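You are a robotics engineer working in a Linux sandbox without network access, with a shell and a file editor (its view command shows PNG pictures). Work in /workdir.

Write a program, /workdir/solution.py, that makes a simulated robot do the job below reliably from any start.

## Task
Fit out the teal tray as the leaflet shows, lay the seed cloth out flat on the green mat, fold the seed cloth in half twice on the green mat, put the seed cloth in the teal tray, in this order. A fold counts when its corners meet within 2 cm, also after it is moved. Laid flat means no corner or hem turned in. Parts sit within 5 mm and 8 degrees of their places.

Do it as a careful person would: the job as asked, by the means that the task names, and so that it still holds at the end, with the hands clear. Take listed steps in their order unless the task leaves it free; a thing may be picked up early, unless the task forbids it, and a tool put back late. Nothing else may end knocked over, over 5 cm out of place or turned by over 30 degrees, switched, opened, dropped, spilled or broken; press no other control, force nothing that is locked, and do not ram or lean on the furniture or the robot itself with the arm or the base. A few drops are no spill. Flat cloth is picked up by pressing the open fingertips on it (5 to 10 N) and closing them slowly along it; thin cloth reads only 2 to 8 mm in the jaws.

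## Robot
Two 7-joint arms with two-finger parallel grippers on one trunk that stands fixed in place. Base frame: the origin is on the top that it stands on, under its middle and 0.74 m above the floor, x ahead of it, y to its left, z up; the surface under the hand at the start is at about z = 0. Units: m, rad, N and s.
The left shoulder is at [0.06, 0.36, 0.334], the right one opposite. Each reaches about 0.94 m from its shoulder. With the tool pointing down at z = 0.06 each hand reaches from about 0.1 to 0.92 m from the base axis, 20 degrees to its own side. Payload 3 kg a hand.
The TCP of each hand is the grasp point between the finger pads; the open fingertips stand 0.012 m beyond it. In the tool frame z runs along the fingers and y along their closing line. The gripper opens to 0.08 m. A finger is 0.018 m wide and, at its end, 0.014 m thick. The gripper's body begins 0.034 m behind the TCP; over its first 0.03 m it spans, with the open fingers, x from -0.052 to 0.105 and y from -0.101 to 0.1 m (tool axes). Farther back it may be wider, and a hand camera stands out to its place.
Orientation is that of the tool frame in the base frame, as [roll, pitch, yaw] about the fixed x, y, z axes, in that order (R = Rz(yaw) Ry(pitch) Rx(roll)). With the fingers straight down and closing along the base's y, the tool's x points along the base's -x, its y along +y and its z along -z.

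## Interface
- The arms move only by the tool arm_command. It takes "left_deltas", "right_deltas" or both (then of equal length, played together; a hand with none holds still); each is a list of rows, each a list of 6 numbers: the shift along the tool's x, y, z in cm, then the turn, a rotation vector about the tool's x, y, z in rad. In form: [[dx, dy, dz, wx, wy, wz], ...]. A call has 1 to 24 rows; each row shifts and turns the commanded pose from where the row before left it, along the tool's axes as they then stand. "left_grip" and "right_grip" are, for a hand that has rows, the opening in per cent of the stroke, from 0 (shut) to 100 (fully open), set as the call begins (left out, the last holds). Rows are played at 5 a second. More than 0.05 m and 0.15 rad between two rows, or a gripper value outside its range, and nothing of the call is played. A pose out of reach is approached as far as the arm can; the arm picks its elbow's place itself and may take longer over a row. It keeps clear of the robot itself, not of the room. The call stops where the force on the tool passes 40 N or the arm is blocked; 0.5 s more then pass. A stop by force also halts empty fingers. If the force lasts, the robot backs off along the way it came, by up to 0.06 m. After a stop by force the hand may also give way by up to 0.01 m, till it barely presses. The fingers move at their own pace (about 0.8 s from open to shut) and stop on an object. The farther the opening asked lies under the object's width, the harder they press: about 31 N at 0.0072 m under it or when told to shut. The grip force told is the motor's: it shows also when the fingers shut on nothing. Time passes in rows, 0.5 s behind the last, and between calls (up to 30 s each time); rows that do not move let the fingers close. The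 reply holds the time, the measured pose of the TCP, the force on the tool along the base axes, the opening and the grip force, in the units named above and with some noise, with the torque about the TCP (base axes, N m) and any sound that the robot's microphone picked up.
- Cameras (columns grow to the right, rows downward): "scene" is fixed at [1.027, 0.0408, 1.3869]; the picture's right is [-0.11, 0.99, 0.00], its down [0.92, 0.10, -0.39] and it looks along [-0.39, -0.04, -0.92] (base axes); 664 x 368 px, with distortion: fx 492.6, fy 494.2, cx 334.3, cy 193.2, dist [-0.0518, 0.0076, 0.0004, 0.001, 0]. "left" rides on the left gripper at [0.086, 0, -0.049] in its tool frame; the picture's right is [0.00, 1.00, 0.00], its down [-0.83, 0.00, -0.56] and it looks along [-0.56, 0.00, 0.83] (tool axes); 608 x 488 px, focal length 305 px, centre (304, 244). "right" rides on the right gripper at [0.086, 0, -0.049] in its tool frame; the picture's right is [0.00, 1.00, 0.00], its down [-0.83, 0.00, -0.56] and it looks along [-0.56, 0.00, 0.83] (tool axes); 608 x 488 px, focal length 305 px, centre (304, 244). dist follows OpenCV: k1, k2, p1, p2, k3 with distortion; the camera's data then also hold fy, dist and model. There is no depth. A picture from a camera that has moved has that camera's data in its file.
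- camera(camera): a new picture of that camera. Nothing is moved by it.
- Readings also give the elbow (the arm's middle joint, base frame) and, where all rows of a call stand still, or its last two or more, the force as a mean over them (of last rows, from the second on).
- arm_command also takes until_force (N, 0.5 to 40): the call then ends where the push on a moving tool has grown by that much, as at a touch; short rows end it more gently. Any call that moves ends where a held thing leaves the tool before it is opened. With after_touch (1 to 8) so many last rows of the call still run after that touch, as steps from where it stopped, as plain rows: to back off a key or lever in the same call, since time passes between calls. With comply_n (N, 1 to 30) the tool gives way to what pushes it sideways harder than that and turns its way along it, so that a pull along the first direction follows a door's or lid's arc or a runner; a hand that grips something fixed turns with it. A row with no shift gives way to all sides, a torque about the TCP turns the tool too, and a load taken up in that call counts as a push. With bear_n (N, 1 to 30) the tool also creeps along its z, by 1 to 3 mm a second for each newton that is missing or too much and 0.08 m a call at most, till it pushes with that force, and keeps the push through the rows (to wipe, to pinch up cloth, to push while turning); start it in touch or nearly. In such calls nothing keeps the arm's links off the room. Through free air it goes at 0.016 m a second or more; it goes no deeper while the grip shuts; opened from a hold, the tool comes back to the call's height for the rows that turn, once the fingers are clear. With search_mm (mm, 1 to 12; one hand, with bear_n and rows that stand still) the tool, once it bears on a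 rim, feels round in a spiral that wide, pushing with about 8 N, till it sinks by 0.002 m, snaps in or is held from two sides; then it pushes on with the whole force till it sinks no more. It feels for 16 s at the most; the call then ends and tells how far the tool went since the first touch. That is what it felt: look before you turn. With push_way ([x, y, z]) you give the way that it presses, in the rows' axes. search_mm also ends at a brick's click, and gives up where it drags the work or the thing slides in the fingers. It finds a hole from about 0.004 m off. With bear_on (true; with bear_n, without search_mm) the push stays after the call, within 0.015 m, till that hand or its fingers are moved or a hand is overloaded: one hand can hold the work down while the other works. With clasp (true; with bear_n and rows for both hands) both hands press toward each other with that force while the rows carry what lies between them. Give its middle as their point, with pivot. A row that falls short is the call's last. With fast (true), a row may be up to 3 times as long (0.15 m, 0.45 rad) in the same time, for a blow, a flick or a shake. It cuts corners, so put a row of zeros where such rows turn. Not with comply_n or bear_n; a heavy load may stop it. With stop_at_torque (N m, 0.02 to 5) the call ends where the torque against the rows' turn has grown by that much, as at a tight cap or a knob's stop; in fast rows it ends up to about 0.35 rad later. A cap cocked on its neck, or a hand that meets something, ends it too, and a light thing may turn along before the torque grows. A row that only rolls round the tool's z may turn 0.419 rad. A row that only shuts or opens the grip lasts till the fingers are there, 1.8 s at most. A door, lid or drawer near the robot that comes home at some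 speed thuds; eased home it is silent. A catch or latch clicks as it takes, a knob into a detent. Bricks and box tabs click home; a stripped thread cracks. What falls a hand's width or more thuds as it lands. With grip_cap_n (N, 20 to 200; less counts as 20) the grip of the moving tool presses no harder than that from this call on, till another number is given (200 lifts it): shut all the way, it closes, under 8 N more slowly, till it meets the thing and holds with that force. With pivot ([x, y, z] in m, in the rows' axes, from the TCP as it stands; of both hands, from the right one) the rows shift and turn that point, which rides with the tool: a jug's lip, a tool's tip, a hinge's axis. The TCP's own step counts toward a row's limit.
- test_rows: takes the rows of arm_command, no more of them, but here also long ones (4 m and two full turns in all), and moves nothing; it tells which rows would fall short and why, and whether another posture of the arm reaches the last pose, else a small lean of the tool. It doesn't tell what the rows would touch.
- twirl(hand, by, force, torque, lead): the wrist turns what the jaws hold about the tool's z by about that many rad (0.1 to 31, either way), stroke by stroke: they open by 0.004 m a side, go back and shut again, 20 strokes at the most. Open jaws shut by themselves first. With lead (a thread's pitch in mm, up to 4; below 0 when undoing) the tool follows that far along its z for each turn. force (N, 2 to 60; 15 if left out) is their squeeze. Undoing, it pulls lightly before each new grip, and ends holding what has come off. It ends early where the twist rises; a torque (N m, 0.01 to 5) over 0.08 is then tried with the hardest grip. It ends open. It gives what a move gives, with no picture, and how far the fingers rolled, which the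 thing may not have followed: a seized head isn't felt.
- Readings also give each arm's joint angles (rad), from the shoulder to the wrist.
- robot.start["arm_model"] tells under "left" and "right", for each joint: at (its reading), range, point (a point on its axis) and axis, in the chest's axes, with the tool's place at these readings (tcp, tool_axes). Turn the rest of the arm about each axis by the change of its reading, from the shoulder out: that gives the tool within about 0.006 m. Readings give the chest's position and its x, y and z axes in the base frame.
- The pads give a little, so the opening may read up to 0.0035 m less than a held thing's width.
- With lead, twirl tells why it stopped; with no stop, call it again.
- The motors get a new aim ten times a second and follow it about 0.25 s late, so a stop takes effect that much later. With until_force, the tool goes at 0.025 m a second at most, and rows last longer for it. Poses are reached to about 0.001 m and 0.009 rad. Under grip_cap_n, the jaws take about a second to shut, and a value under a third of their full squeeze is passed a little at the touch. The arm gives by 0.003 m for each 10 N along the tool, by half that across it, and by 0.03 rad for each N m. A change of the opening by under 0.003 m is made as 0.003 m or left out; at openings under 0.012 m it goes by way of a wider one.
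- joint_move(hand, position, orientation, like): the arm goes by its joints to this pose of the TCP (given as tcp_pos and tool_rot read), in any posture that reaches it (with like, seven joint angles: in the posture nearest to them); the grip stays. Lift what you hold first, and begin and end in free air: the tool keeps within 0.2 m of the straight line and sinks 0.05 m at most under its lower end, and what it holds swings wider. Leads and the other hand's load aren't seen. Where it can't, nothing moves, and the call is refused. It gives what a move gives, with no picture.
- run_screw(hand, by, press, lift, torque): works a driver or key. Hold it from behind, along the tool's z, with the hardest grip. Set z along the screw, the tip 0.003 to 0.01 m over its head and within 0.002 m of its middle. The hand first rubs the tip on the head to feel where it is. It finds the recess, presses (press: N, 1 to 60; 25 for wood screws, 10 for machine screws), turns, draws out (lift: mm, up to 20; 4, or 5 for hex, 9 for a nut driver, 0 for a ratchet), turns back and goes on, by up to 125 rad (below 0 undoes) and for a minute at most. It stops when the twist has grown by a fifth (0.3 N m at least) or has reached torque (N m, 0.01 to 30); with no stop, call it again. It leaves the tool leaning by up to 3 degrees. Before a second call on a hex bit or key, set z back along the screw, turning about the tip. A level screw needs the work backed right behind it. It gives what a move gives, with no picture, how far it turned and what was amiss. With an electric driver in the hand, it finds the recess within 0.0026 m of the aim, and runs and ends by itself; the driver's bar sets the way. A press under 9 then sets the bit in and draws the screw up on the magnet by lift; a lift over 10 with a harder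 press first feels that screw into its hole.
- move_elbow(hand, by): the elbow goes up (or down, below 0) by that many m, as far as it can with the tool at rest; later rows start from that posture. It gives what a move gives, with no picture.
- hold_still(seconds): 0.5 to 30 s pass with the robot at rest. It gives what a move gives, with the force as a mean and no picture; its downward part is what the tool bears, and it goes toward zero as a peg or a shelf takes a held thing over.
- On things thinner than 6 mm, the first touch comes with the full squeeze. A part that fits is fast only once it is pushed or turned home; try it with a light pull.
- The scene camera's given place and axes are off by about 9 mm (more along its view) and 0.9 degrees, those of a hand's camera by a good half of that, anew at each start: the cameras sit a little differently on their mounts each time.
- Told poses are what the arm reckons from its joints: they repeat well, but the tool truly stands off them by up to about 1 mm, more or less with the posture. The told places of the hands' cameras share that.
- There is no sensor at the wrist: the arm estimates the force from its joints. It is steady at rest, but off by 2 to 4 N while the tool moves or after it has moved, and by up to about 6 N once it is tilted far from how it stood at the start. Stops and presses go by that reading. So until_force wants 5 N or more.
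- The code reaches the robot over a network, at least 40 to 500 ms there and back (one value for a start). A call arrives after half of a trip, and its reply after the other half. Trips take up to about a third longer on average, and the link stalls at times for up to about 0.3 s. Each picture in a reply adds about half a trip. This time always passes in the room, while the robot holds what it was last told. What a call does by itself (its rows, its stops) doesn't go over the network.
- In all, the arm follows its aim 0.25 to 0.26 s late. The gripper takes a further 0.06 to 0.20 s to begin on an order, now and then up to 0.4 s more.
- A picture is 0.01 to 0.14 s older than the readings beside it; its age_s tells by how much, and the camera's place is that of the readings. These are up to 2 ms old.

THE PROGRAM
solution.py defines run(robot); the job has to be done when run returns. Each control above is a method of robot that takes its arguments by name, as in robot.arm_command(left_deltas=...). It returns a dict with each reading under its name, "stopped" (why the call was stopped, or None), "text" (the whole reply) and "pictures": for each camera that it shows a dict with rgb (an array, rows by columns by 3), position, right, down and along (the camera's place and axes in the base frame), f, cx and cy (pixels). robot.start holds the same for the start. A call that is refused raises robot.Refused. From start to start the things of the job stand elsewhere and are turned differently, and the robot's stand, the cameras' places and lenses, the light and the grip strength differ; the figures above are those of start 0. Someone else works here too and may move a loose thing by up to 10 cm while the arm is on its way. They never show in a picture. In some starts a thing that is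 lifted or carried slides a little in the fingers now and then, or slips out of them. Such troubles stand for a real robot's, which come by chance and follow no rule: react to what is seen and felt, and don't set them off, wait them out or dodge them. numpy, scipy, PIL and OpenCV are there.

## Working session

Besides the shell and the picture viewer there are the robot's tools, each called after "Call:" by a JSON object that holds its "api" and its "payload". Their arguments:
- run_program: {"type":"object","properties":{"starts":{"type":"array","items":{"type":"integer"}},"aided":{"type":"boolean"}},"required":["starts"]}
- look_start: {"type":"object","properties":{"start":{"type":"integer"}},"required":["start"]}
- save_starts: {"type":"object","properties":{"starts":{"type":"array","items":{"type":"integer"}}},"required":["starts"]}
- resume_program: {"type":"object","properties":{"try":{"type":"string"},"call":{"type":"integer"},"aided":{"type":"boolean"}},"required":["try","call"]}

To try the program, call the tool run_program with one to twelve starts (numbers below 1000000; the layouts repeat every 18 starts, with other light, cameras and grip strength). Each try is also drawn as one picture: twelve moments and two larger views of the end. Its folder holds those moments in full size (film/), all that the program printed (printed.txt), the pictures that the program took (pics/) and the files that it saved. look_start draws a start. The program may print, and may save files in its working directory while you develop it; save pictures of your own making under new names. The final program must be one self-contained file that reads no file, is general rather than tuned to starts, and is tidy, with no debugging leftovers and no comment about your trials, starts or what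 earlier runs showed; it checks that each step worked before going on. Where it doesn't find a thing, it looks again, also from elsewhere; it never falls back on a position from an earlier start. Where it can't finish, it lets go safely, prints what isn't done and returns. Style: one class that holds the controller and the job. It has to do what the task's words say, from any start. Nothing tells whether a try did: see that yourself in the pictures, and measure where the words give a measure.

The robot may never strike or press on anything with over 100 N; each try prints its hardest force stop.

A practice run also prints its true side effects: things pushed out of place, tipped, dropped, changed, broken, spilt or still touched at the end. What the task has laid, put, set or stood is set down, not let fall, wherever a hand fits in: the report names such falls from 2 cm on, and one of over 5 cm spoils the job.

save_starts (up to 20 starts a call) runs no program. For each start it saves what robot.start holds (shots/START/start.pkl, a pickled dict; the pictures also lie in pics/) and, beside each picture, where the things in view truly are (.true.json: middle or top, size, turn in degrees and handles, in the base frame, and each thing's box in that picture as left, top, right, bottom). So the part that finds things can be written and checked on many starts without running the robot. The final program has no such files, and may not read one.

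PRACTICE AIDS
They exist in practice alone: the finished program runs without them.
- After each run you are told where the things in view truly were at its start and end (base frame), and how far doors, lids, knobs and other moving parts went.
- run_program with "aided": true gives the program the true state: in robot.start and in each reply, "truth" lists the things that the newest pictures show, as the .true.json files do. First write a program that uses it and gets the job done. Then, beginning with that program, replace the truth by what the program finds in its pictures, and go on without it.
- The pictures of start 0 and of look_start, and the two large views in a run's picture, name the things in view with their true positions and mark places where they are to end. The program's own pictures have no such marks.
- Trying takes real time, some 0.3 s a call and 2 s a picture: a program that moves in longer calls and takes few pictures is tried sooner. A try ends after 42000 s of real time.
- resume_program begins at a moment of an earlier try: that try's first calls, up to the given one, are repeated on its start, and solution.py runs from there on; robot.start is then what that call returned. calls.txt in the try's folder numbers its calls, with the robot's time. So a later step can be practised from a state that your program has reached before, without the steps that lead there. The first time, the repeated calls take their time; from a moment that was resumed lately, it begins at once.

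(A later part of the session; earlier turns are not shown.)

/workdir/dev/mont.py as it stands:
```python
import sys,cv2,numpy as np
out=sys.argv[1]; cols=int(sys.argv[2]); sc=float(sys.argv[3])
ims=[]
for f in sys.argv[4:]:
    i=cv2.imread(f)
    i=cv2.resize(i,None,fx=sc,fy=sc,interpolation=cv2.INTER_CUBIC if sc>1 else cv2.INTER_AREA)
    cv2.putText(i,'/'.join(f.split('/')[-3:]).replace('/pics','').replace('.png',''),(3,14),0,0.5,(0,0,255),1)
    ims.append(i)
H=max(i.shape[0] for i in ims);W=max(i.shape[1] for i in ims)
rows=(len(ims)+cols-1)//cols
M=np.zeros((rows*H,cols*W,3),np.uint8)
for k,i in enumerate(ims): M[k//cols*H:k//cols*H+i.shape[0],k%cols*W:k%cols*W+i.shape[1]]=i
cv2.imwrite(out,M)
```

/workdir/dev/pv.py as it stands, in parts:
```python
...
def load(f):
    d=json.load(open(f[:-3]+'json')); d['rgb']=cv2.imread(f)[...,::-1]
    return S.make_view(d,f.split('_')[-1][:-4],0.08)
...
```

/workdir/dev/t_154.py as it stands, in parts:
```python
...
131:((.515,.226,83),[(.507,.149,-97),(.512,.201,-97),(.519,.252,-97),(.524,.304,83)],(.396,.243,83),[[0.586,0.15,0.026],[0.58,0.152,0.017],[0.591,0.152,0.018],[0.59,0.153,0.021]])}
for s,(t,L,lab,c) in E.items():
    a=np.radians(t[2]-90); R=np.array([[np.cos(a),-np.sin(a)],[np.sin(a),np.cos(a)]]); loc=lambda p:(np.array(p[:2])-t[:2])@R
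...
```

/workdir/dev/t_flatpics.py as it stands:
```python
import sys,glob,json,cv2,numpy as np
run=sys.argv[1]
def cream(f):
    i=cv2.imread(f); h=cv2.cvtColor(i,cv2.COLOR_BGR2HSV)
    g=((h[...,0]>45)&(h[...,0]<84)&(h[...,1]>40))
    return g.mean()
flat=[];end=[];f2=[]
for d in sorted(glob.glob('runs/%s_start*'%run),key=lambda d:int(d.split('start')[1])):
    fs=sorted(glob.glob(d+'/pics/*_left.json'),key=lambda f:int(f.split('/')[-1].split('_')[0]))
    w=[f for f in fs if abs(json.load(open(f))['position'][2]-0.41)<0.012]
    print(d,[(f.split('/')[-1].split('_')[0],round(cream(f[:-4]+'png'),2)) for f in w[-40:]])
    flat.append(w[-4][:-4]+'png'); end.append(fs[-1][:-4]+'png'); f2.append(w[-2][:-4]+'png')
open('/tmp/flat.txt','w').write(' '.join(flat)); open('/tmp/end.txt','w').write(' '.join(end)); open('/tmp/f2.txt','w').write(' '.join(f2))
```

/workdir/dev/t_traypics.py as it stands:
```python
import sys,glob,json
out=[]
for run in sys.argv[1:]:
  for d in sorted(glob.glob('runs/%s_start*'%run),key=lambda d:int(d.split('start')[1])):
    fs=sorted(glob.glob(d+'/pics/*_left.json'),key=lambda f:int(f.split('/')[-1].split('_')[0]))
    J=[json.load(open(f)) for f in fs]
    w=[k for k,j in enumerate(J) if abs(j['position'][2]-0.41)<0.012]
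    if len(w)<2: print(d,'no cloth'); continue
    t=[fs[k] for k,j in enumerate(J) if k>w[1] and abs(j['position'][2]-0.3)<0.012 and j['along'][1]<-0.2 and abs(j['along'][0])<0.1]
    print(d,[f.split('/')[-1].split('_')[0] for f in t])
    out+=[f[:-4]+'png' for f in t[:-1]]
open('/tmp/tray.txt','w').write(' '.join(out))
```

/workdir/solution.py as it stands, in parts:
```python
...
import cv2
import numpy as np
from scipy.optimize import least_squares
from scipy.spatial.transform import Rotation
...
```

Call:
{"api": "run_program", "payload": {"starts": [132,133,134,135,136,137,138,139,140,141,142,143]}}

```text
start 132: the program ran to its end; ended at 1435 s after 828 calls; force stops 0; side effects: none; picture: runs/163_start132/film.png
truly, at the start (base frame, m): teal tray middle [0.542, 0.334, 0.016], turned 89.0 degrees; bamboo lath middle [0.52, -0.45, 0.011], turned 40.0 degrees; bamboo lath middle [0.563, -0.325, 0.022], turned 94.0 degrees; bamboo lath middle [0.559, -0.271, 0.022], turned 94.0 degrees; bamboo lath middle [0.582, -0.175, 0.011], turned 85.0 degrees; white seed label middle [0.391, -0.279, 0.049], turned 94.0 degrees; seed cloth middle [0.52, 0.046, 0.025], its own corners [[0.619, 0.007, 0.027], [0.556, 0.053, 0.001], [0.426, 0.064, 0.001], [0.55, 0.011, 0.037]], 15% lying open; green mat top [0.51, 0.005, 0.0], turned 90.0 degrees; teal tray top [0.549, 0.334, 0.016], turned 89.0 degrees; parts board middle [0.531, -0.3, 0.014], turned 94.0 degrees; leaflet middle [0.166, -0.018, 0.133], turned 88.0 degrees
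truly, at the end (base frame, m): teal tray middle [0.542, 0.334, 0.016], turned 89.0 degrees; bamboo lath middle [0.549, 0.308, 0.01], turned -91.0 degrees; bamboo lath middle [0.549, 0.36, 0.01], turned 89.0 degrees; bamboo lath middle [0.547, 0.256, 0.01], turned -91.0 degrees; bamboo lath middle [0.548, 0.411, 0.01], turned 89.0 degrees; white seed label middle [0.427, 0.335, 0.053], turned 90.0 degrees; seed cloth middle [0.546, 0.332, 0.021], its own corners [[0.624, 0.26, 0.027], [0.614, 0.257, 0.028], [0.616, 0.252, 0.022], [0.622, 0.261, 0.024]], 24% lying open; green mat top [0.51, 0.005, 0.0], turned 90.0 degrees; teal tray top [0.549, 0.334, 0.016], turned 89.0 degrees; parts board middle [0.531, -0.3, 0.014], turned 94.0 degrees

start 133: the program ran to its end; ended at 847 s after 427 calls; force stops 0; side effects: none; picture: runs/163_start133/film.png
truly, at the start (base frame, m): teal tray middle [0.508, 0.233, 0.016], turned 88.0 degrees; bamboo lath middle [0.456, -0.515, 0.018], turned 108.0 degrees; bamboo lath middle [0.548, -0.435, 0.022], turned 89.0 degrees; bamboo lath middle [0.549, -0.381, 0.022], turned 89.0 degrees; bamboo lath middle [0.512, -0.314, 0.022], turned 94.0 degrees; white seed label middle [0.381, -0.374, 0.049], turned 89.0 degrees; seed cloth middle [0.515, -0.073, 0.024], its own corners [[0.618, -0.055, 0.026], [0.548, -0.05, 0.001], [0.447, -0.044, 0.001], [0.551, -0.106, 0.001]], 15% lying open; green mat top [0.51, -0.095, 0.0], turned 90.0 degrees; teal tray top [0.515, 0.232, 0.016], turned 88.0 degrees; parts board middle [0.519, -0.408, 0.014], turned 89.0 degrees
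truly, at the end (base frame, m): teal tray middle [0.508, 0.232, 0.016], turned 88.0 degrees; bamboo lath middle [0.511, 0.154, 0.01], turned 88.0 degrees; bamboo lath middle [0.514, 0.207, 0.01], turned 88.0 degrees; bamboo lath middle [0.515, 0.259, 0.01], turned 88.0 degrees; bamboo lath middle [0.516, 0.31, 0.01], turned 88.0 degrees; white seed label middle [0.393, 0.237, 0.053], turned 88.0 degrees; seed cloth middle [0.514, 0.224, 0.022], its own corners [[0.591, 0.149, 0.021], [0.591, 0.153, 0.019], [0.587, 0.148, 0.019], [0.575, 0.147, 0.023]], 25% lying open; green mat top [0.51, -0.095, 0.0], turned 90.0 degrees; teal tray top [0.515, 0.232, 0.016], turned 88.0 degrees; parts board middle [0.519, -0.408, 0.014], turned 89.0 degrees; leaflet middle [0.195, -0.077, 0.133], turned 90.0 degrees

start 134: the program ran to its end; ended at 949 s after 568 calls; force stops 0; side effects: none; picture: runs/163_start134/film.png
truly, at the start (base frame, m): teal tray middle [0.53, 0.331, 0.016], turned 84.0 degrees; bamboo lath middle [0.58, -0.466, 0.016], turned 148.0 degrees; bamboo lath middle [0.547, -0.345, 0.022], turned 94.0 degrees; bamboo lath middle [0.543, -0.291, 0.022], turned 94.0 degrees; bamboo lath middle [0.599, -0.211, 0.016], turned 101.0 degrees; white seed label middle [0.374, -0.3, 0.049], turned 94.0 degrees; seed cloth middle [0.433, 0.049, 0.026], its own corners [[0.541, 0.042, 0.011], [0.457, 0.052, 0.002], [0.346, 0.091, 0.001], [0.447, 0.005, 0.024]], 15% lying open; green mat top [0.51, 0.005, 0.0], turned 90.0 degrees; teal tray top [0.537, 0.33, 0.016], turned 84.0 degrees; parts board middle [0.515, -0.32, 0.014], turned 94.0 degrees
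truly, at the end (base frame, m): teal tray middle [0.53, 0.331, 0.016], turned 85.0 degrees; bamboo lath middle [0.531, 0.253, 0.01], turned -95.0 degrees; bamboo lath middle [0.539, 0.357, 0.01], turned -95.0 degrees; bamboo lath middle [0.544, 0.409, 0.01], turned -95.0 degrees; bamboo lath middle [0.534, 0.305, 0.01], turned 85.0 degrees; white seed label middle [0.417, 0.341, 0.053], turned 85.0 degrees; seed cloth middle [0.527, 0.325, 0.02], its own corners [[0.596, 0.245, 0.022], [0.588, 0.24, 0.022], [0.59, 0.242, 0.024], [0.595, 0.243, 0.024]], 25% lying open; green mat top [0.51, 0.005, 0.0], turned 90.0 degrees; teal tray top [0.537, 0.33, 0.016], turned 85.0 degrees; parts board middle [0.515, -0.32, 0.014], turned 94.0 degrees

start 135: the program ran to its end; ended at 779 s after 457 calls; force stops 0; side effects: none; picture: runs/163_start135/film.png
truly, at the start (base frame, m): teal tray middle [0.514, 0.329, 0.016], turned 95.0 degrees; bamboo lath middle [0.581, -0.47, 0.011], turned -138.0 degrees; bamboo lath middle [0.539, -0.342, 0.022], turned 90.0 degrees; bamboo lath middle [0.539, -0.288, 0.022], turned 90.0 degrees; bamboo lath middle [0.509, -0.213, 0.016], turned 76.0 degrees; seed cloth middle [0.452, -0.017, 0.021], its own corners [[0.558, -0.043, 0.018], [0.473, -0.025, 0.001], [0.359, -0.014, 0.001], [0.484, -0.042, 0.034]], 17% lying open; green mat top [0.51, 0.005, 0.0], turned 90.0 degrees; teal tray top [0.521, 0.33, 0.016], turned 95.0 degrees; parts board middle [0.509, -0.315, 0.014], turned 90.0 degrees
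truly, at the end (base frame, m): teal tray middle [0.513, 0.33, 0.016], turned 96.0 degrees; bamboo lath middle [0.526, 0.253, 0.01], turned -84.0 degrees; bamboo lath middle [0.521, 0.305, 0.01], turned 96.0 degrees; bamboo lath middle [0.512, 0.409, 0.01], turned 96.0 degrees; bamboo lath middle [0.517, 0.357, 0.01], turned 95.0 degrees; white seed label middle [0.399, 0.318, 0.053], turned 98.0 degrees; seed cloth middle [0.516, 0.328, 0.021], its own corners [[0.6, 0.266, 0.022], [0.595, 0.262, 0.018], [0.597, 0.261, 0.025], [0.603, 0.264, 0.024]], 25% lying open; green mat top [0.51, 0.005, 0.0], turned 90.0 degrees; teal tray top [0.52, 0.331, 0.016], turned 96.0 degrees; parts board middle [0.509, -0.315, 0.014], turned 90.0 degrees

start 136: the program ran to its end; ended at 2065 s after 1067 calls; force stops 0; side effects: none; picture: runs/163_start136/film.png
truly, at the start (base frame, m): teal tray middle [0.533, 0.38, 0.016], turned 90.0 degrees; bamboo lath middle [0.497, -0.38, 0.006], turned -90.0 degrees; bamboo lath middle [0.56, -0.287, 0.022], turned 90.0 degrees; bamboo lath middle [0.56, -0.233, 0.022], turned 90.0 degrees; bamboo lath middle [0.326, -0.303, 0.006], turned -13.0 degrees; seed cloth middle [0.478, 0.079, 0.027], its own corners [[0.579, 0.058, 0.011], [0.503, 0.089, 0.001], [0.398, 0.093, 0.001], [0.481, 0.034, 0.029]], 14% lying open; green mat top [0.51, 0.055, 0.0], turned 90.0 degrees; teal tray top [0.54, 0.38, 0.016], turned 90.0 degrees; parts board middle [0.53, -0.26, 0.014], turned 90.0 degrees; leaflet middle [0.183, 0.067, 0.133], turned 87.0 degrees
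truly, at the end (base frame, m): teal tray middle [0.53, 0.38, 0.016], turned 89.0 degrees; bamboo lath middle [0.536, 0.301, 0.01], turned 90.0 degrees; bamboo lath middle [0.537, 0.405, 0.01], turned -91.0 degrees; bamboo lath middle [0.539, 0.457, 0.01], turned 89.0 degrees; bamboo lath middle [0.537, 0.353, 0.01], turned 90.0 degrees; white seed label middle [0.416, 0.381, 0.053], turned 89.0 degrees; seed cloth middle [0.531, 0.375, 0.022], its own corners [[0.611, 0.304, 0.021], [0.602, 0.302, 0.02], [0.603, 0.301, 0.029], [0.611, 0.303, 0.025]], 25% lying open; green mat top [0.51, 0.055, 0.0], turned 90.0 degrees; teal tray top [0.536, 0.38, 0.016], turned 89.0 degrees; parts board middle [0.53, -0.26, 0.014], turned 90.0 degrees

start 137: the program ran to its end; ended at 1780 s after 983 calls; force stops 0; side effects: none; picture: runs/163_start137/film.png
truly, at the start (base frame, m): teal tray middle [0.529, 0.371, 0.016], turned 83.0 degrees; bamboo lath middle [0.586, -0.407, 0.006], turned -100.0 degrees; bamboo lath middle [0.56, -0.287, 0.022], turned 90.0 degrees; bamboo lath middle [0.56, -0.233, 0.022], turned 90.0 degrees; bamboo lath middle [0.56, -0.179, 0.022], turned 90.0 degrees; white seed label middle [0.391, -0.23, 0.049], turned 90.0 degrees; seed cloth middle [0.515, 0.068, 0.025], its own corners [[0.613, 0.069, 0.009], [0.547, 0.085, 0.001], [0.436, 0.126, 0.001], [0.526, 0.015, 0.001]], 16% lying open; teal tray top [0.536, 0.371, 0.016], turned 83.0 degrees; parts board middle [0.53, -0.26, 0.014], turned 90.0 degrees; leaflet middle [0.196, 0.027, 0.133], turned 100.0 degrees
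truly, at the end (base frame, m): teal tray middle [0.527, 0.372, 0.016], turned 83.0 degrees; bamboo lath middle [0.524, 0.295, 0.01], turned -97.0 degrees; bamboo lath middle [0.531, 0.346, 0.01], turned 83.0 degrees; bamboo lath middle [0.543, 0.45, 0.01], turned 83.0 degrees; bamboo lath middle [0.538, 0.397, 0.01], turned 83.0 degrees; white seed label middle [0.414, 0.386, 0.053], turned 82.0 degrees; seed cloth middle [0.531, 0.368, 0.021], its own corners [[0.596, 0.286, 0.024], [0.599, 0.287, 0.024], [0.596, 0.284, 0.022], [0.59, 0.282, 0.021]], 25% lying open; green mat top [0.51, 0.055, 0.0], turned 90.0 degrees; teal tray top [0.534, 0.371, 0.016], turned 83.0 degrees; parts board middle [0.53, -0.26, 0.014], turned 90.0 degrees

start 138: the program ran to its end; ended at 1679 s after 775 calls; force stops 0; side effects: none; picture: runs/163_start138/film.png
truly, at the start (base frame, m): teal tray middle [0.536, 0.227, 0.016], turned 79.0 degrees; bamboo lath middle [0.569, -0.535, 0.015], turned 63.0 degrees; bamboo lath middle [0.556, -0.444, 0.022], turned 91.0 degrees; bamboo lath middle [0.555, -0.39, 0.022], turned 91.0 degrees; bamboo lath middle [0.612, -0.336, 0.022], turned 86.0 degrees; seed cloth middle [0.513, -0.054, 0.021], its own corners [[0.611, -0.07, 0.013], [0.545, -0.035, 0.001], [0.427, -0.02, 0.001], [0.536, -0.104, 0.001]], 15% lying open; green mat top [0.51, -0.095, 0.0], turned 90.0 degrees; teal tray top [0.542, 0.225, 0.016], turned 79.0 degrees; parts board middle [0.526, -0.417, 0.014], turned 91.0 degrees
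truly, at the end (base frame, m): teal tray middle [0.536, 0.227, 0.016], turned 79.0 degrees; bamboo lath middle [0.527, 0.149, 0.01], turned 78.0 degrees; bamboo lath middle [0.538, 0.201, 0.01], turned 78.0 degrees; bamboo lath middle [0.559, 0.302, 0.01], turned 79.0 degrees; bamboo lath middle [0.548, 0.252, 0.01], turned 79.0 degrees; white seed label middle [0.423, 0.249, 0.053], turned 79.0 degrees; seed cloth middle [0.544, 0.219, 0.021], its own corners [[0.609, 0.133, 0.021], [0.598, 0.131, 0.022], [0.606, 0.133, 0.029], [0.611, 0.136, 0.025]], 26% lying open; green mat top [0.51, -0.095, 0.0], turned 90.0 degrees; teal tray top [0.542, 0.226, 0.016], turned 79.0 degrees; parts board middle [0.526, -0.417, 0.014], turned 91.0 degrees; leaflet middle [0.208, -0.085, 0.133], turned 83.0 degrees

start 139: the program ran to its end; ended at 917 s after 526 calls; force stops 0; side effects: none; picture: runs/163_start139/film.png
truly, at the start (base frame, m): teal tray middle [0.535, 0.322, 0.016], turned 94.0 degrees; bamboo lath middle [0.502, -0.472, 0.01], turned -58.0 degrees; bamboo lath middle [0.55, -0.338, 0.022], turned 80.0 degrees; bamboo lath middle [0.56, -0.284, 0.022], turned 80.0 degrees; bamboo lath middle [0.569, -0.231, 0.022], turned 80.0 degrees; white seed label middle [0.394, -0.251, 0.049], turned 80.0 degrees; seed cloth middle [0.49, -0.059, 0.021], its own corners [[0.587, -0.042, 0.018], [0.52, -0.035, 0.001], [0.401, -0.048, 0.001], [0.523, -0.089, 0.001]], 16% lying open; green mat top [0.51, 0.005, 0.0], turned 90.0 degrees; teal tray top [0.542, 0.322, 0.016], turned 94.0 degrees; parts board middle [0.525, -0.306, 0.014], turned 80.0 degrees
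truly, at the end (base frame, m): teal tray middle [0.535, 0.322, 0.016], turned 93.0 degrees; bamboo lath middle [0.545, 0.245, 0.01], turned -86.0 degrees; bamboo lath middle [0.544, 0.297, 0.01], turned 93.0 degrees; bamboo lath middle [0.539, 0.349, 0.01], turned 93.0 degrees; bamboo lath middle [0.535, 0.401, 0.01], turned 93.0 degrees; white seed label middle [0.42, 0.315, 0.053], turned 94.0 degrees; seed cloth middle [0.542, 0.318, 0.021], its own corners [[0.626, 0.252, 0.02], [0.619, 0.249, 0.02], [0.623, 0.254, 0.024], [0.627, 0.254, 0.023]], 25% lying open; green mat top [0.51, 0.005, 0.0], turned 90.0 degrees; teal tray top [0.542, 0.322, 0.016], turned 93.0 degrees; parts board middle [0.525, -0.305, 0.014], turned 80.0 degrees; leaflet middle [0.202, 0.021, 0.133], turned 93.0 degrees

start 140: the program ran to its end; ended at 839 s after 431 calls; force stops 0; side effects: none; picture: runs/163_start140/film.png
truly, at the start (base frame, m): teal tray middle [0.507, 0.321, 0.016], turned 87.0 degrees; bamboo lath middle [0.511, -0.497, 0.011], turned 165.0 degrees; bamboo lath middle [0.546, -0.349, 0.022], turned 88.0 degrees; bamboo lath middle [0.548, -0.295, 0.022], turned 88.0 degrees; bamboo lath middle [0.549, -0.241, 0.022], turned 88.0 degrees; white seed label middle [0.379, -0.286, 0.049], turned 88.0 degrees; seed cloth middle [0.446, 0.018, 0.025], its own corners [[0.547, 0.01, 0.008], [0.459, 0.01, 0.001], [0.386, 0.028, 0.001], [0.476, -0.001, 0.039]], 16% lying open; green mat top [0.51, 0.005, 0.0], turned 90.0 degrees; teal tray top [0.514, 0.321, 0.016], turned 87.0 degrees; parts board middle [0.517, -0.321, 0.014], turned 88.0 degrees
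truly, at the end (base frame, m): teal tray middle [0.507, 0.322, 0.016], turned 87.0 degrees; bamboo lath middle [0.509, 0.244, 0.01], turned -93.0 degrees; bamboo lath middle [0.512, 0.296, 0.01], turned 87.0 degrees; bamboo lath middle [0.516, 0.348, 0.01], turned 87.0 degrees; bamboo lath middle [0.518, 0.399, 0.01], turned 86.0 degrees; white seed label middle [0.392, 0.33, 0.053], turned 87.0 degrees; seed cloth middle [0.514, 0.317, 0.021], its own corners [[0.584, 0.24, 0.018], [0.59, 0.246, 0.023], [0.594, 0.244, 0.025], [0.587, 0.244, 0.028]], 25% lying open; green mat top [0.51, 0.005, 0.0], turned 90.0 degrees; teal tray top [0.514, 0.321, 0.016], turned 87.0 degrees; parts board middle [0.517, -0.321, 0.014], turned 88.0 degrees; leaflet middle [0.194, -0.019, 0.133], turned 93.0 degrees

start 141: the program ran to its end; ended at 1583 s after 861 calls; force stops 0; side effects: none; picture: runs/163_start141/film.png
truly, at the start (base frame, m): teal tray middle [0.512, 0.328, 0.016], turned 88.0 degrees; bamboo lath middle [0.503, -0.438, 0.014], turned 105.0 degrees; bamboo lath middle [0.534, -0.343, 0.022], turned 88.0 degrees; bamboo lath middle [0.536, -0.289, 0.022], turned 88.0 degrees; bamboo lath middle [0.587, -0.211, 0.013], turned 111.0 degrees; white seed label middle [0.367, -0.281, 0.049], turned 88.0 degrees; seed cloth middle [0.535, -0.025, 0.021], its own corners [[0.628, 0.011, 0.011], [0.568, 0.001, 0.001], [0.45, -0.004, 0.002], [0.571, -0.075, 0.001]], 16% lying open; green mat top [0.51, 0.005, 0.0], turned 90.0 degrees; teal tray top [0.519, 0.328, 0.016], turned 88.0 degrees; parts board middle [0.505, -0.315, 0.014], turned 88.0 degrees
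truly, at the end (base frame, m): teal tray middle [0.512, 0.329, 0.016], turned 88.0 degrees; bamboo lath middle [0.516, 0.251, 0.01], turned 88.0 degrees; bamboo lath middle [0.517, 0.303, 0.01], turned 88.0 degrees; bamboo lath middle [0.519, 0.355, 0.01], turned 88.0 degrees; bamboo lath middle [0.52, 0.407, 0.01], turned 88.0 degrees; white seed label middle [0.397, 0.333, 0.053], turned 88.0 degrees; seed cloth middle [0.516, 0.325, 0.023], its own corners [[0.587, 0.244, 0.019], [0.59, 0.251, 0.02], [0.588, 0.249, 0.017], [0.583, 0.243, 0.024]], 24% lying open; green mat top [0.51, 0.005, 0.0], turned 90.0 degrees; teal tray top [0.519, 0.329, 0.016], turned 88.0 degrees; parts board middle [0.505, -0.315, 0.014], turned 88.0 degrees

start 142: the program ran to its end; ended at 904 s after 552 calls; force stops 0; side effects: none; picture: runs/163_start142/film.png
truly, at the start (base frame, m): teal tray middle [0.529, 0.32, 0.016], turned 88.0 degrees; bamboo lath middle [0.556, -0.466, 0.01], turned 117.0 degrees; bamboo lath middle [0.544, -0.342, 0.022], turned 88.0 degrees; bamboo lath middle [0.546, -0.288, 0.022], turned 88.0 degrees; bamboo lath middle [0.548, -0.234, 0.022], turned 88.0 degrees; white seed label middle [0.377, -0.28, 0.049], turned 88.0 degrees; seed cloth middle [0.512, 0.004, 0.025], its own corners [[0.61, 0.024, 0.013], [0.527, 0.016, 0.001], [0.417, 0.003, 0.001], [0.543, -0.028, 0.033]], 14% lying open; green mat top [0.51, 0.005, 0.0], turned 90.0 degrees; teal tray top [0.536, 0.32, 0.016], turned 88.0 degrees; parts board middle [0.515, -0.314, 0.014], turned 88.0 degrees
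truly, at the end (base frame, m): teal tray middle [0.529, 0.321, 0.016], turned 88.0 degrees; bamboo lath middle [0.533, 0.243, 0.01], turned 88.0 degrees; bamboo lath middle [0.537, 0.347, 0.01], turned 88.0 degrees; bamboo lath middle [0.535, 0.294, 0.01], turned 88.0 degrees; bamboo lath middle [0.537, 0.398, 0.01], turned 88.0 degrees; white seed label middle [0.414, 0.324, 0.053], turned 88.0 degrees; seed cloth middle [0.534, 0.317, 0.021], its own corners [[0.607, 0.242, 0.029], [0.611, 0.247, 0.029], [0.613, 0.245, 0.02], [0.605, 0.242, 0.019]], 24% lying open; green mat top [0.51, 0.005, 0.0], turned 90.0 degrees; teal tray top [0.536, 0.321, 0.016], turned 88.0 degrees; parts board middle [0.515, -0.314, 0.014], turned 88.0 degrees

start 143: the program ran to its end; ended at 932 s after 507 calls; force stops 0; side effects: none; picture: runs/163_start143/film.png
truly, at the start (base frame, m): teal tray middle [0.522, 0.37, 0.016], turned 86.0 degrees; bamboo lath middle [0.461, -0.39, 0.012], turned -86.0 degrees; bamboo lath middle [0.539, -0.297, 0.022], turned 95.0 degrees; bamboo lath middle [0.535, -0.243, 0.022], turned 95.0 degrees; bamboo lath middle [0.529, -0.156, 0.006], turned -85.0 degrees; white seed label middle [0.366, -0.255, 0.049], turned 95.0 degrees; seed cloth middle [0.513, 0.03, 0.025], its own corners [[0.621, 0.017, 0.031], [0.548, 0.04, 0.001], [0.424, 0.037, 0.001], [0.541, 0.002, 0.033]], 15% lying open; green mat top [0.51, 0.055, 0.0], turned 90.0 degrees; teal tray top [0.529, 0.37, 0.016], turned 86.0 degrees; parts board middle [0.507, -0.273, 0.014], turned 95.0 degrees
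truly, at the end (base frame, m): teal tray middle [0.522, 0.372, 0.016], turned 86.0 degrees; bamboo lath middle [0.531, 0.398, 0.01], turned 86.0 degrees; bamboo lath middle [0.527, 0.346, 0.01], turned 86.0 degrees; bamboo lath middle [0.533, 0.45, 0.01], turned 86.0 degrees; bamboo lath middle [0.524, 0.294, 0.01], turned -94.0 degrees; white seed label middle [0.407, 0.382, 0.053], turned 86.0 degrees; seed cloth middle [0.527, 0.369, 0.021], its own corners [[0.599, 0.292, 0.019], [0.598, 0.299, 0.024], [0.607, 0.298, 0.021], [0.605, 0.298, 0.018]], 24% lying open; green mat top [0.51, 0.055, 0.0], turned 90.0 degrees; teal tray top [0.529, 0.372, 0.016], turned 86.0 degrees; parts board middle [0.507, -0.273, 0.014], turned 95.0 degrees; leaflet middle [0.189, 0.063, 0.133], turned 84.0 degrees
```

```bash
cd /workdir && cmp solution.py dev/old/final_163.py && cat runs/163_start*/printed.txt | wc -c && python3 - <<'P'
s=open('dev/t_154.py').read()
E='''E={132:((.549,.334,89),[(.549,.308,-91),(.549,.36,89),(.547,.256,-91),(.548,.411,89)],(.427,.335,90),[[0.624,0.26,0.027],[0.614,0.257,0.028],[0.616,0.252,0.022],[0.622,0.261,0.024]]),
133:((.515,.232,88),[(.511,.154,88),(.514,.207,88),(.515,.259,88),(.516,.31,88)],(.393,.237,88),[[0.591,0.149,0.021],[0.591,0.153,0.019],[0.587,0.148,0.019],[0.575,0.147,0.023]]),
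134:((.537,.33,85),[(.531,.253,-95),(.539,.357,-95),(.544,.409,-95),(.534,.305,85)],(.417,.341,85),[[0.596,0.245,0.022],[0.588,0.24,0.022],[0.59,0.242,0.024],[0.595,0.243,0.024]]),
135:((.52,.331,96),[(.526,.253,-84),(.521,.305,96),(.512,.409,96),(.517,.357,95)],(.399,.318,98),[[0.6,0.266,0.022],[0.595,0.262,0.018],[0.597,0.261,0.025],[0.603,0.264,0.024]]),
136:((.536,.38,89),[(.536,.301,90),(.537,.405,-91),(.539,.457,89),(.537,.353,90)],(.416,.381,89),[[0.611,0.304,0.021],[0.602,0.302,0.02],[0.603,0.301,0.029],[0.611,0.303,0.025]]),
137:((.534,.371,83),[(.524,.295,-97),(.531,.346,83),(.543,.45,83),(.538,.397,83)],(.414,.386,82),[[0.596,0.286,0.024],[0.599,0.287,0.024],[0.596,0.284,0.022],[0.59,0.282,0.021]]),
138:((.542,.226,79),[(.527,.149,78),(.538,.201,78),(.559,.302,79),(.548,.252,79)],(.423,.249,79),[[0.609,0.133,0.021],[0.598,0.131,0.022],[0.606,0.133,0.029],[0.611,0.136,0.025]]),
139:((.542,.322,93),[(.545,.245,-86),(.544,.297,93),(.539,.349,93),(.535,.401,93)],(.42,.315,94),[[0.626,0.252,0.02],[0.619,0.249,0.02],[0.623,0.254,0.024],[0.627,0.254,0.023]]),
140:((.514,.321,87),[(.509,.244,-93),(.512,.296,87),(.516,.348,87),(.518,.399,86)],(.392,.33,87),[[0.584,0.24,0.018],[0.59,0.246,0.023],[0.594,0.244,0.025],[0.587,0.244,0.028]]),
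141:((.519,.329,88),[(.516,.251,88),(.517,.303,88),(.519,.355,88),(.52,.407,88)],(.397,.333,88),[[0.587,0.244,0.019],[0.59,0.251,0.02],[0.588,0.249,0.017],[0.583,0.243,0.024]]),
142:((.536,.321,88),[(.533,.243,88),(.537,.347,88),(.535,.294,88),(.537,.398,88)],(.414,.324,88),[[0.607,0.242,0.029],[0.611,0.247,0.029],[0.613,0.245,0.02],[0.605,0.242,0.019]]),
143:((.529,.372,86),[(.531,.398,86),(.527,.346,86),(.533,.45,86),(.524,.294,-94)],(.407,.382,86),[[0.599,0.292,0.019],[0.598,0.299,0.024],[0.607,0.298,0.021],[0.605,0.298,0.018]])}
'''
exec('import numpy as np\n'+E+s[s.index('for s,(t,L'):])
P
python3 dev/t_traypics.py 163; OMP_NUM_THREADS=1 python3 dev/t_intray.py 163; python3 dev/t_flatpics.py 163 >/dev/null; python3 dev/mont.py v/flat163.png 4 0.7 $(cat /tmp/flat.txt); python3 dev/mont.py v/end163.png 6 0.45 $(cat /tmp/f2.txt) $(cat /tmp/end.txt) $(cat /tmp/tray.txt)
```

```text
0
132 laths 2.6 mm 0 deg label 1.1 mm 1 deg corners 12.4 mm
133 laths 1.7 mm 0 deg label 0.8 mm 0 deg corners 17.5 mm
134 laths 1.3 mm 0 deg label 1.4 mm 0 deg corners 9.4 mm
135 laths 2.2 mm 1 deg label 0.3 mm 2 deg corners 10.2 mm
136 laths 1.9 mm 1 deg label 2.1 mm 0 deg corners 11.7 mm
137 laths 1.7 mm 0 deg label 0.9 mm 1 deg corners 10.7 mm
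138 laths 2.2 mm 1 deg label 0.6 mm 0 deg corners 14.2 mm
139 laths 3.1 mm 1 deg label 0.7 mm 1 deg corners 9.9 mm
140 laths 1.3 mm 1 deg label 2.7 mm 0 deg corners 12.8 mm
141 laths 1.7 mm 0 deg label 0.4 mm 0 deg corners 11.4 mm
142 laths 2.0 mm 0 deg label 1.3 mm 0 deg corners 12.7 mm
143 laths 1.5 mm 0 deg label 1.6 mm 0 deg corners 10.2 mm
runs/163_start132 ['658', '663', '889']
runs/163_start133 ['476']
runs/163_start134 ['622']
runs/163_start135 ['507']
runs/163_start136 ['509', '514', '929', '935', '1132']
runs/163_start137 ['663', '668', '1047']
runs/163_start138 ['837']
runs/163_start139 ['577']
runs/163_start140 ['480']
runs/163_start141 ['462', '676', '924']
runs/163_start142 ['604']
runs/163_start143 ['558']
163_start132     658 x  -75   93 y  -81   83 | other x   92 y   86 | turn   3.9 trayyaw  -0.6 blunt 8.7 area 0.252
163_start132     889 x  -88   77 y  -82   81 | other x   79 y   82 | turn  -0.6 trayyaw  -0.6 blunt 6.0 area 0.248
163_start133     476 x  -83   81 y  -90   73 | other x   80 y   74 | turn   0.9 trayyaw  -1.9 blunt 6.9 area 0.247
163_start134     622 x  -95   70 y  -89   78 | other x   69 y   79 | turn  -2.5 trayyaw  -4.7 blunt 6.0 area 0.249
163_start135     507 x  -87   77 y  -80   81 | other x   77 y   81 | turn   1.3 trayyaw   5.5 blunt 6.3 area 0.244
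163_start136     509 x  -80   86 y  -80   85 | other x   86 y   88 | turn   5.0 trayyaw  -0.5 blunt 10.1 area 0.245
163_start136     929 x  -78  108 y  -76  111 | other x  109 y  112 | turn  16.6 trayyaw  -0.6 blunt 4.2 area 0.249
163_start136    1132 x  -88   78 y  -81   81 | other x   79 y   81 | turn   1.8 trayyaw  -0.5 blunt 4.0 area 0.245
163_start137     663 x  -80   95 y  -83   85 | other x   94 y   89 | turn   4.9 trayyaw  -7.3 blunt 8.2 area 0.257
163_start137    1047 x  -89   80 y  -83   79 | other x   81 y   81 | turn   0.1 trayyaw  -7.3 blunt 6.2 area 0.254
163_start138     837 x  -80   89 y  -85   80 | other x   91 y   81 | turn   2.3 trayyaw -11.4 blunt 7.2 area 0.260
163_start139     577 x  -82   84 y  -83   80 | other x   85 y   81 | turn   2.4 trayyaw   3.5 blunt 5.1 area 0.251
163_start140     480 x  -81   86 y  -80   83 | other x   87 y   82 | turn   2.7 trayyaw  -3.1 blunt 4.5 area 0.248
163_start141     924 x  -84   77 y  -89   79 | other x   77 y   81 | turn  -2.3 trayyaw  -1.9 blunt 1.0 area 0.247
163_start142     604 x  -84   80 y  -81   79 | other x   80 y   80 | turn   3.1 trayyaw  -1.9 blunt 5.3 area 0.241
163_start143     558 x  -82   84 y  -79   83 | other x   84 y   83 | turn   5.0 trayyaw  -4.0 blunt 7.5 area 0.238
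```

View /workdir/v/flat163.png

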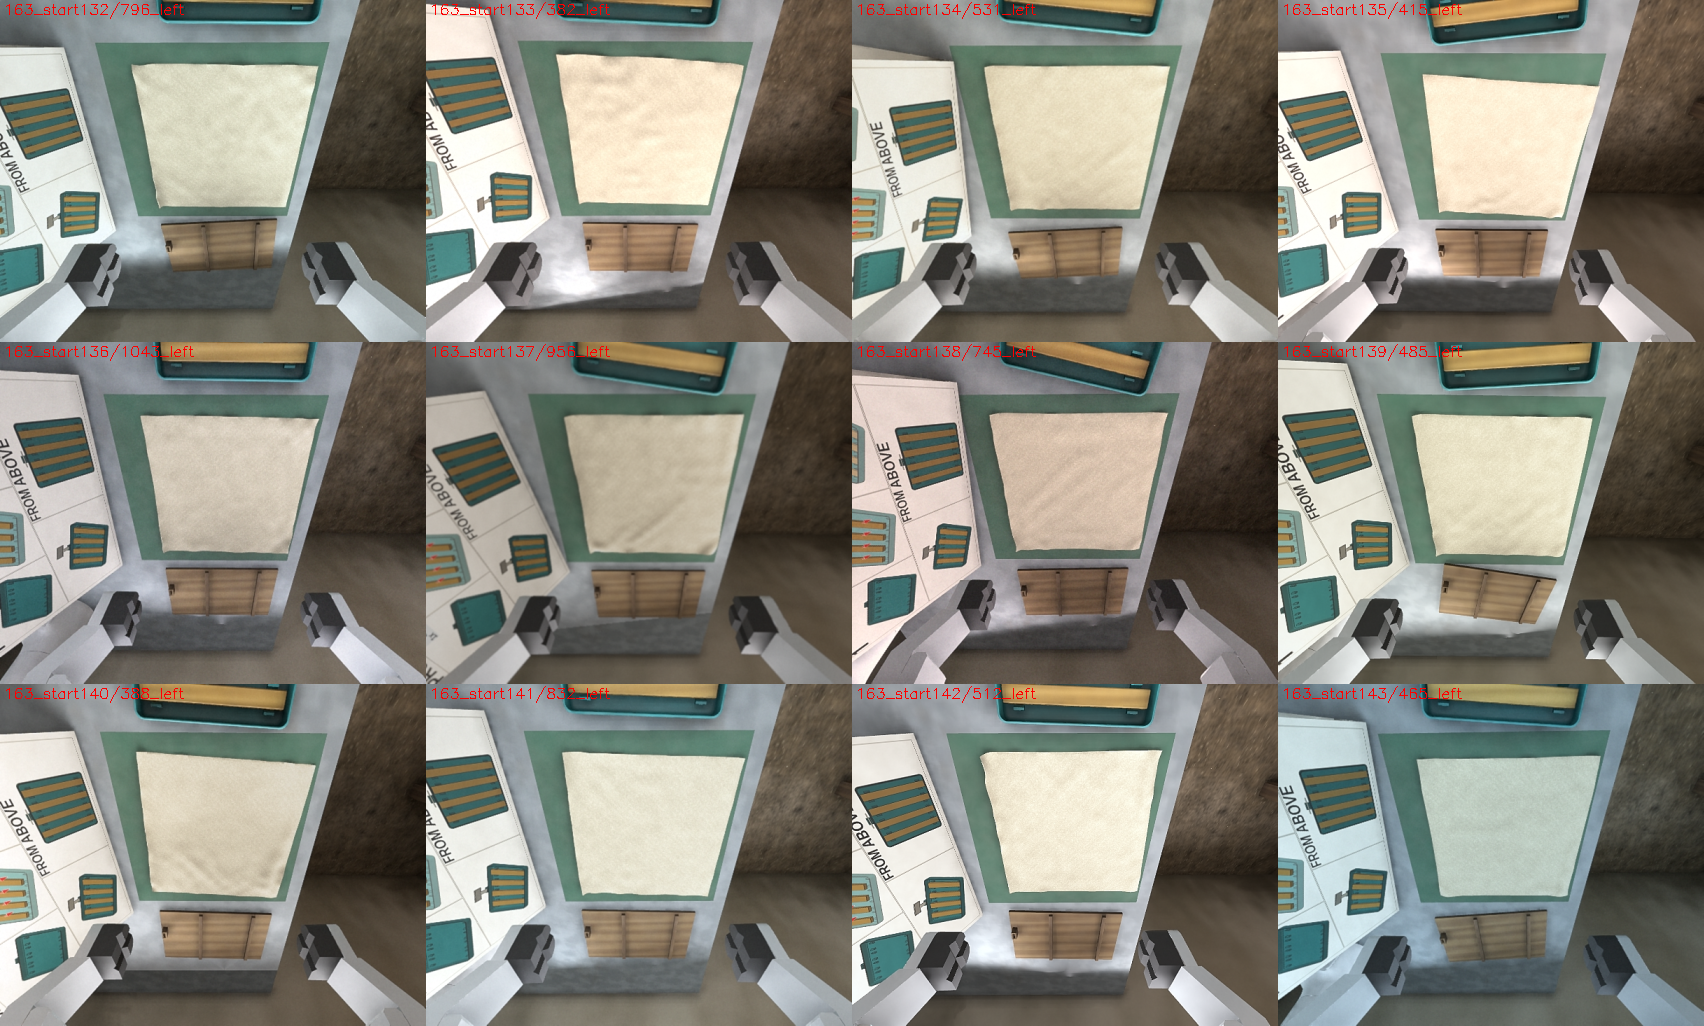

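View /workdir/v/end163.png

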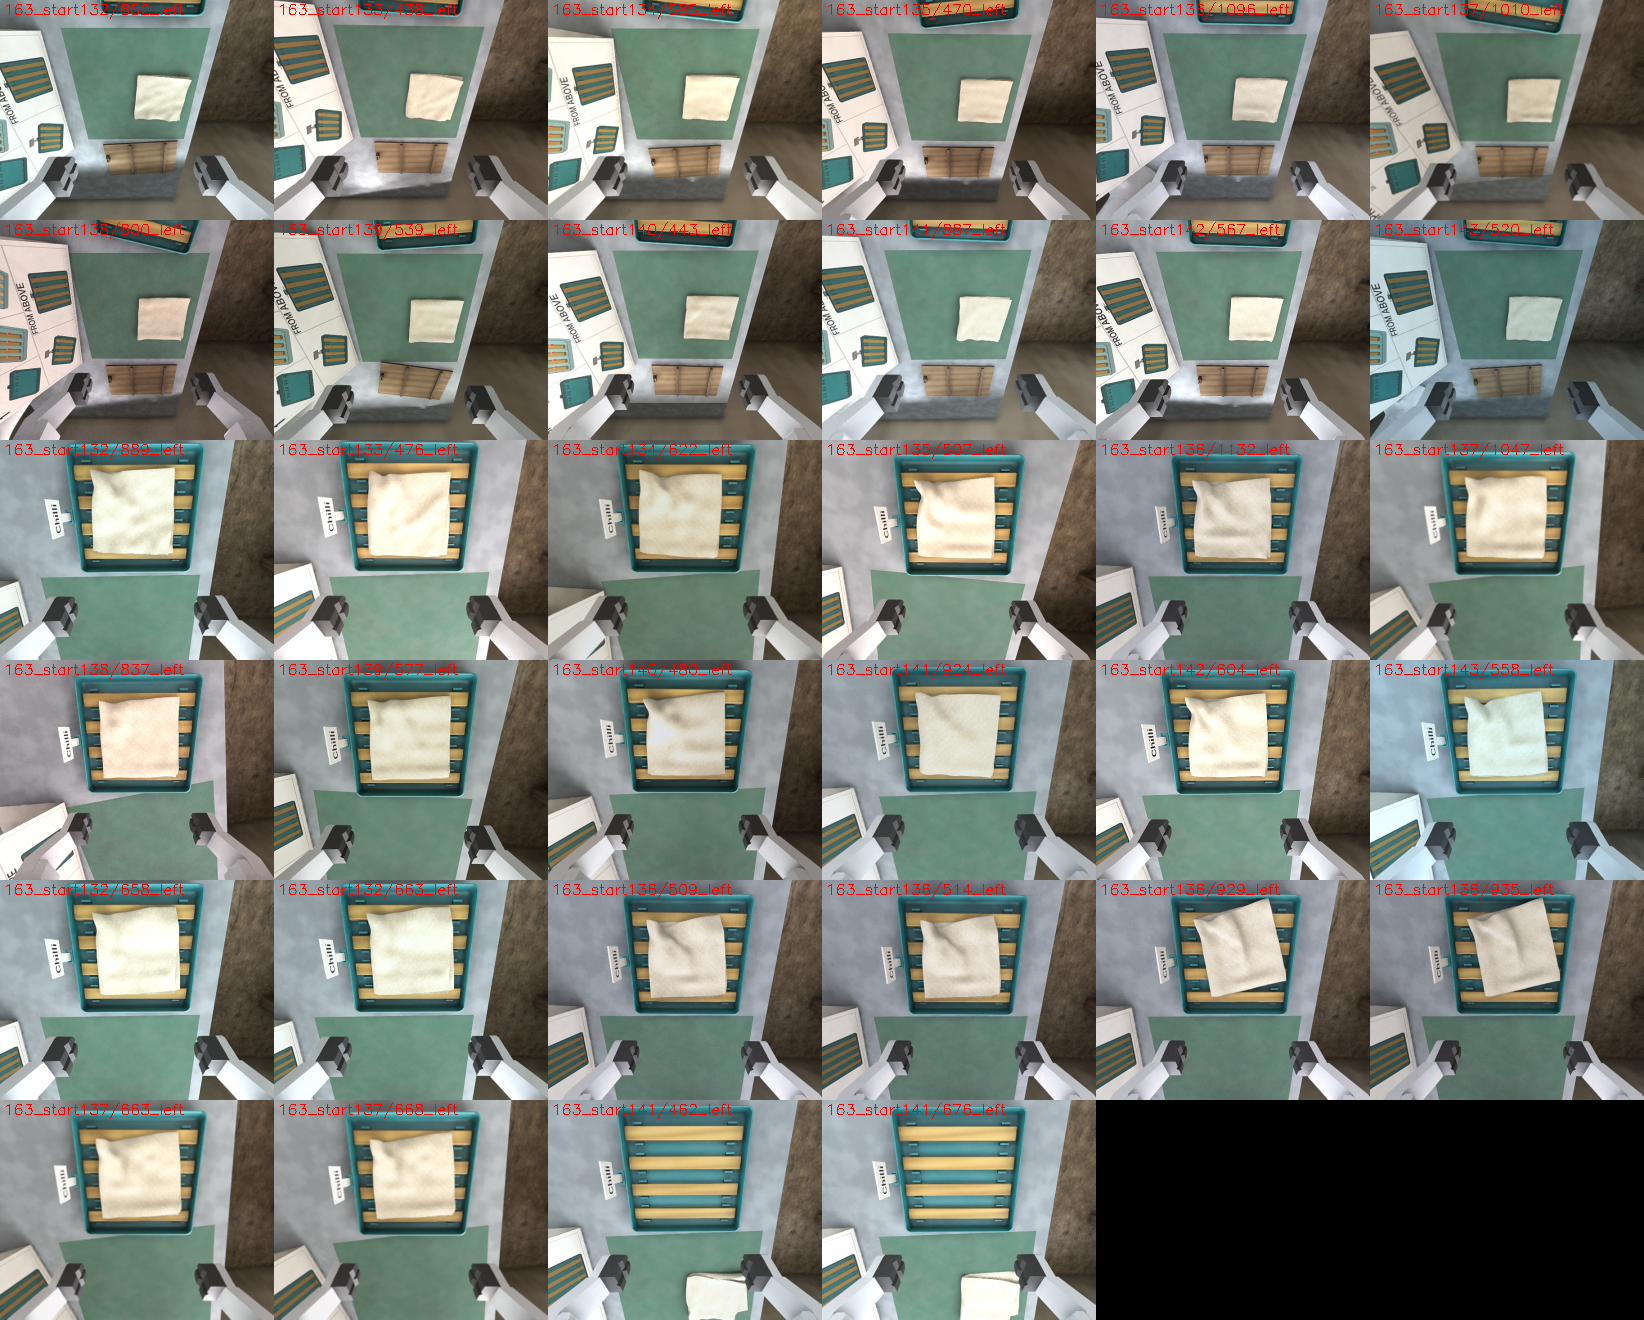

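```bash
cd /workdir && sed -n '/def see_parts/,/def see_tray/p' src/f_parts.py | head -24; python3 - <<'P'
import glob,json,cv2,numpy as np
num=lambda f:int(f.split('/')[-1].split('_')[0])
for d in sorted(glob.glob('runs/163_start*')):
    al=sorted([f for f in glob.glob(d+'/pics/*.json') if 'scene' not in f and num(f)>0],key=num)[6:]
    s=''
    for f in al:
        p=json.load(open(f))['position']
        if abs(p[2]-0.41)<0.006 and 'left' in f and len(s)>60: break
        c='O' if p[2]>0.33 else 'm' if p[2]>0.24 else 'l'
        s+=(c if 'left' in f else {'O':'o','m':'n','l':'r'}[c])
    print(d[-3:],num(f),s)
P
```

```text
132 488 OnmomnlOoOoOolmmlmomomnrlOoOoOorlOoOoOolmmlmnmomnrOoOoOolmmlmnmnmnrmomomnrmomomnlmnmomnlmomomnlmomomnllOoOoOolmmlmomomnllmll
133 371 mnmomnrlmmlmnmnmnrlmmlmnmomnrlmmlmnmnmnrlmmlmnmnmnrrnrrOoOoOo
134 316 momomnrlmmlmnmomnrlmmlmomomnrlOoOoOolmmlmnmomnrlmmlmomomnllmll
135 360 moOomnrlmmlmomomnrlmmlmomomnrlmmlmomomnrlmmlmomomnllmllOoOoOo
136 342 momomnlmmlmnmomnrlmmlmomnmnllmmlmomomnrlmmlmnmomnllmllOoOoOoOo
137 337 momnmnlmmlmnmnmnlmmlmnmnmnrlmmlmnmomnrlmmlmomomnllmllOoOoOoOo
138 382 mnmnmnrlmmlmnmnmnrlmmlmomomnrlmmlmomomnrlmmlmnmomnrrnrlOoOoOo
139 351 momomnlmmlmomomnrlmmlmnmomnrlmmlmomomnrlmmlmnmnmnllmllOoOoOoOo
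140 350 momomnlmmlmomomnrlmmlmomnmnrlmmlmomomnrlmmlmnmnmnllmllOoOoOoOo
141 354 mnmomnrlmmlmnmomnrlmmlmomomnrlmmlmnmomnrlmmlmnmomnllmllOoOoOo
142 311 mnmomnlmmlOnmnmnrlmmlmomomnrlmmlmomomnrOoOoOorlOoOoOolmmlmomomnllmll
143 328 mnmnmnlmmlmnmnmnrlOoOoOolmmlmnmnmnrlmmlmnmnmnrOoOoOorOoOoOolmmlOnmnmnllmll
```

```bash
cd /workdir && sed -n '/def fit_laths/,/def fit_label/p' src/f_parts.py | head -70; grep -nE "^import|^from|print\(|open\(|#.*(start |run |trial|tried)" solution.py | grep -v is_open; grep -c "^class " solution.py
```

```text
    def fit_laths(self):
        """Fill the tray's four slots; laths that lie in their way are taken first."""
        failures, counts = 0, []
        while True:
            self.look_round(0.07 * (failures % 3))
            self.label = None if self.board is None else beside(self.board, HOLDER, BOARD[2] + PLATE_HEIGHT)
            slots = [] if self.tray is None else [slot_of(lath, self.tray) for lath in self.laths]
            counts.append(sum(slot in slots for slot in SLOTS))
            if counts[-1] == len(SLOTS):
                return
            if len(counts) - np.argmax(counts) > PART_TRIES:
                raise Trouble("the tray was not found" if self.tray is None else "the laths are not all in their slots")
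            loose = [lath for lath, slot in zip(self.laths, slots) if slot is None]
            try:
                if not loose:
                    raise Trouble("no loose lath was found")
                self.bring_lath([lath for lath in loose if len(self.clear_slots([lath])) < len(SLOTS)] or loose)
                failures = 0
            except Trouble:
                NOTE('TROUBLE', __import__('sys').exc_info()[1])
                failures += 1

    # ------------------------------------------------------------ the label

    def see_label(self, hand, label, lean, height):
        """Look from above at a label that should stand at a place; returns where it stands, or None."""
        self.travel(hand, raised(pose(label, label[2], label[3], lean), height))
        place, share = fit_label(self.look(hand), label, [0.006, 0.006, FIXED, 0.05, FIXED, FIXED], 0.034)
        NOTE('   label', np.round(place * 1000, 1), round(share, 2), [(t['centre'], t['yaw'], t['tilt']) for t in TRUE(self, 'white seed label')])
        return place if share > 0.5 else None

    def take_label(self, hand, lean):
        """Take the label by the edges of its plate; returns its place in the hand."""
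        self.move({hand: self.aim[hand]}, opening=STROKE)
        for height in (0.09, 0.05):
            place = self.see_label(hand, self.label, lean, height)
            if place is None:
                raise Trouble("the label was not found")
            self.label = place
        held = pose((0.0, 0.0), -0.004, 0.0, lean)
        if self.lower(hand, bringing(held, place), 0.03) < 0.005:
            self.stay([hand], 1, opening=0.0)
            LOG('shut', self, [hand])
            if abs(self.width(hand) - PLATE[1]) < 0.006:
                self.label = None
                self.carry({hand: raised(self.aim[hand], 0.035)}, step=0.008)
                return held
        self.release(hand, STROKE)
        raise Trouble("the label could not be taken")

    def seat_label(self, hand, held):
        """Lower a held label into the tray's pocket."""
        for _ in range(5):
            self.see_tray(hand)
            seat = beside(self.tray, POCKET, POCKET_FLOOR + PLATE_HEIGHT)
            self.carry({hand: [raised(bringing(held, seat), z) for z in (0.09, 0.042)]}, step=0.025, rest=1)
            view = self.look(hand)
            held = locate_held_label(seen_from_hand(view, self.measured(hand)), held)
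            if abs(held[4]) > 0.4:
                raise Trouble("the label has swung in the fingers")
            pocket = locate_pocket(view, self.tray)
            if pocket is not None:
                seat[:2] = pocket
                goal = bringing(held, seat)
                self.carry({hand: raised(goal, 0.032)}, step=0.005, rest=1)
                if self.lower(hand, raised(goal, -0.005), 0.04) > 0.012:
                    self.stay([hand], 3, bear_n=12, search_mm=4, push_way=(-UP @ tool_axes(goal)).tolist())
                    LOG('searched', self, [hand])
                    self.lower(hand, pose(self.aim[hand], goal[2] - 0.005, *goal[3:]), 0.04)
                NOTE('   short %.1f' % ((self.measured(hand)[2] - goal[2]) * 1000))
2:from contextlib import suppress
3:from itertools import combinations, product
4:from types import SimpleNamespace
6:import cv2
7:import numpy as np
8:from scipy.optimize import least_squares
9:from scipy.spatial.transform import Rotation
69:# How often a thing is tried: a single step, one part of the tray, passes and
2088:            print(f"Stopped, because {trouble}. Not done: {'; '.join(STEPS[self.done:])}.")
2
```

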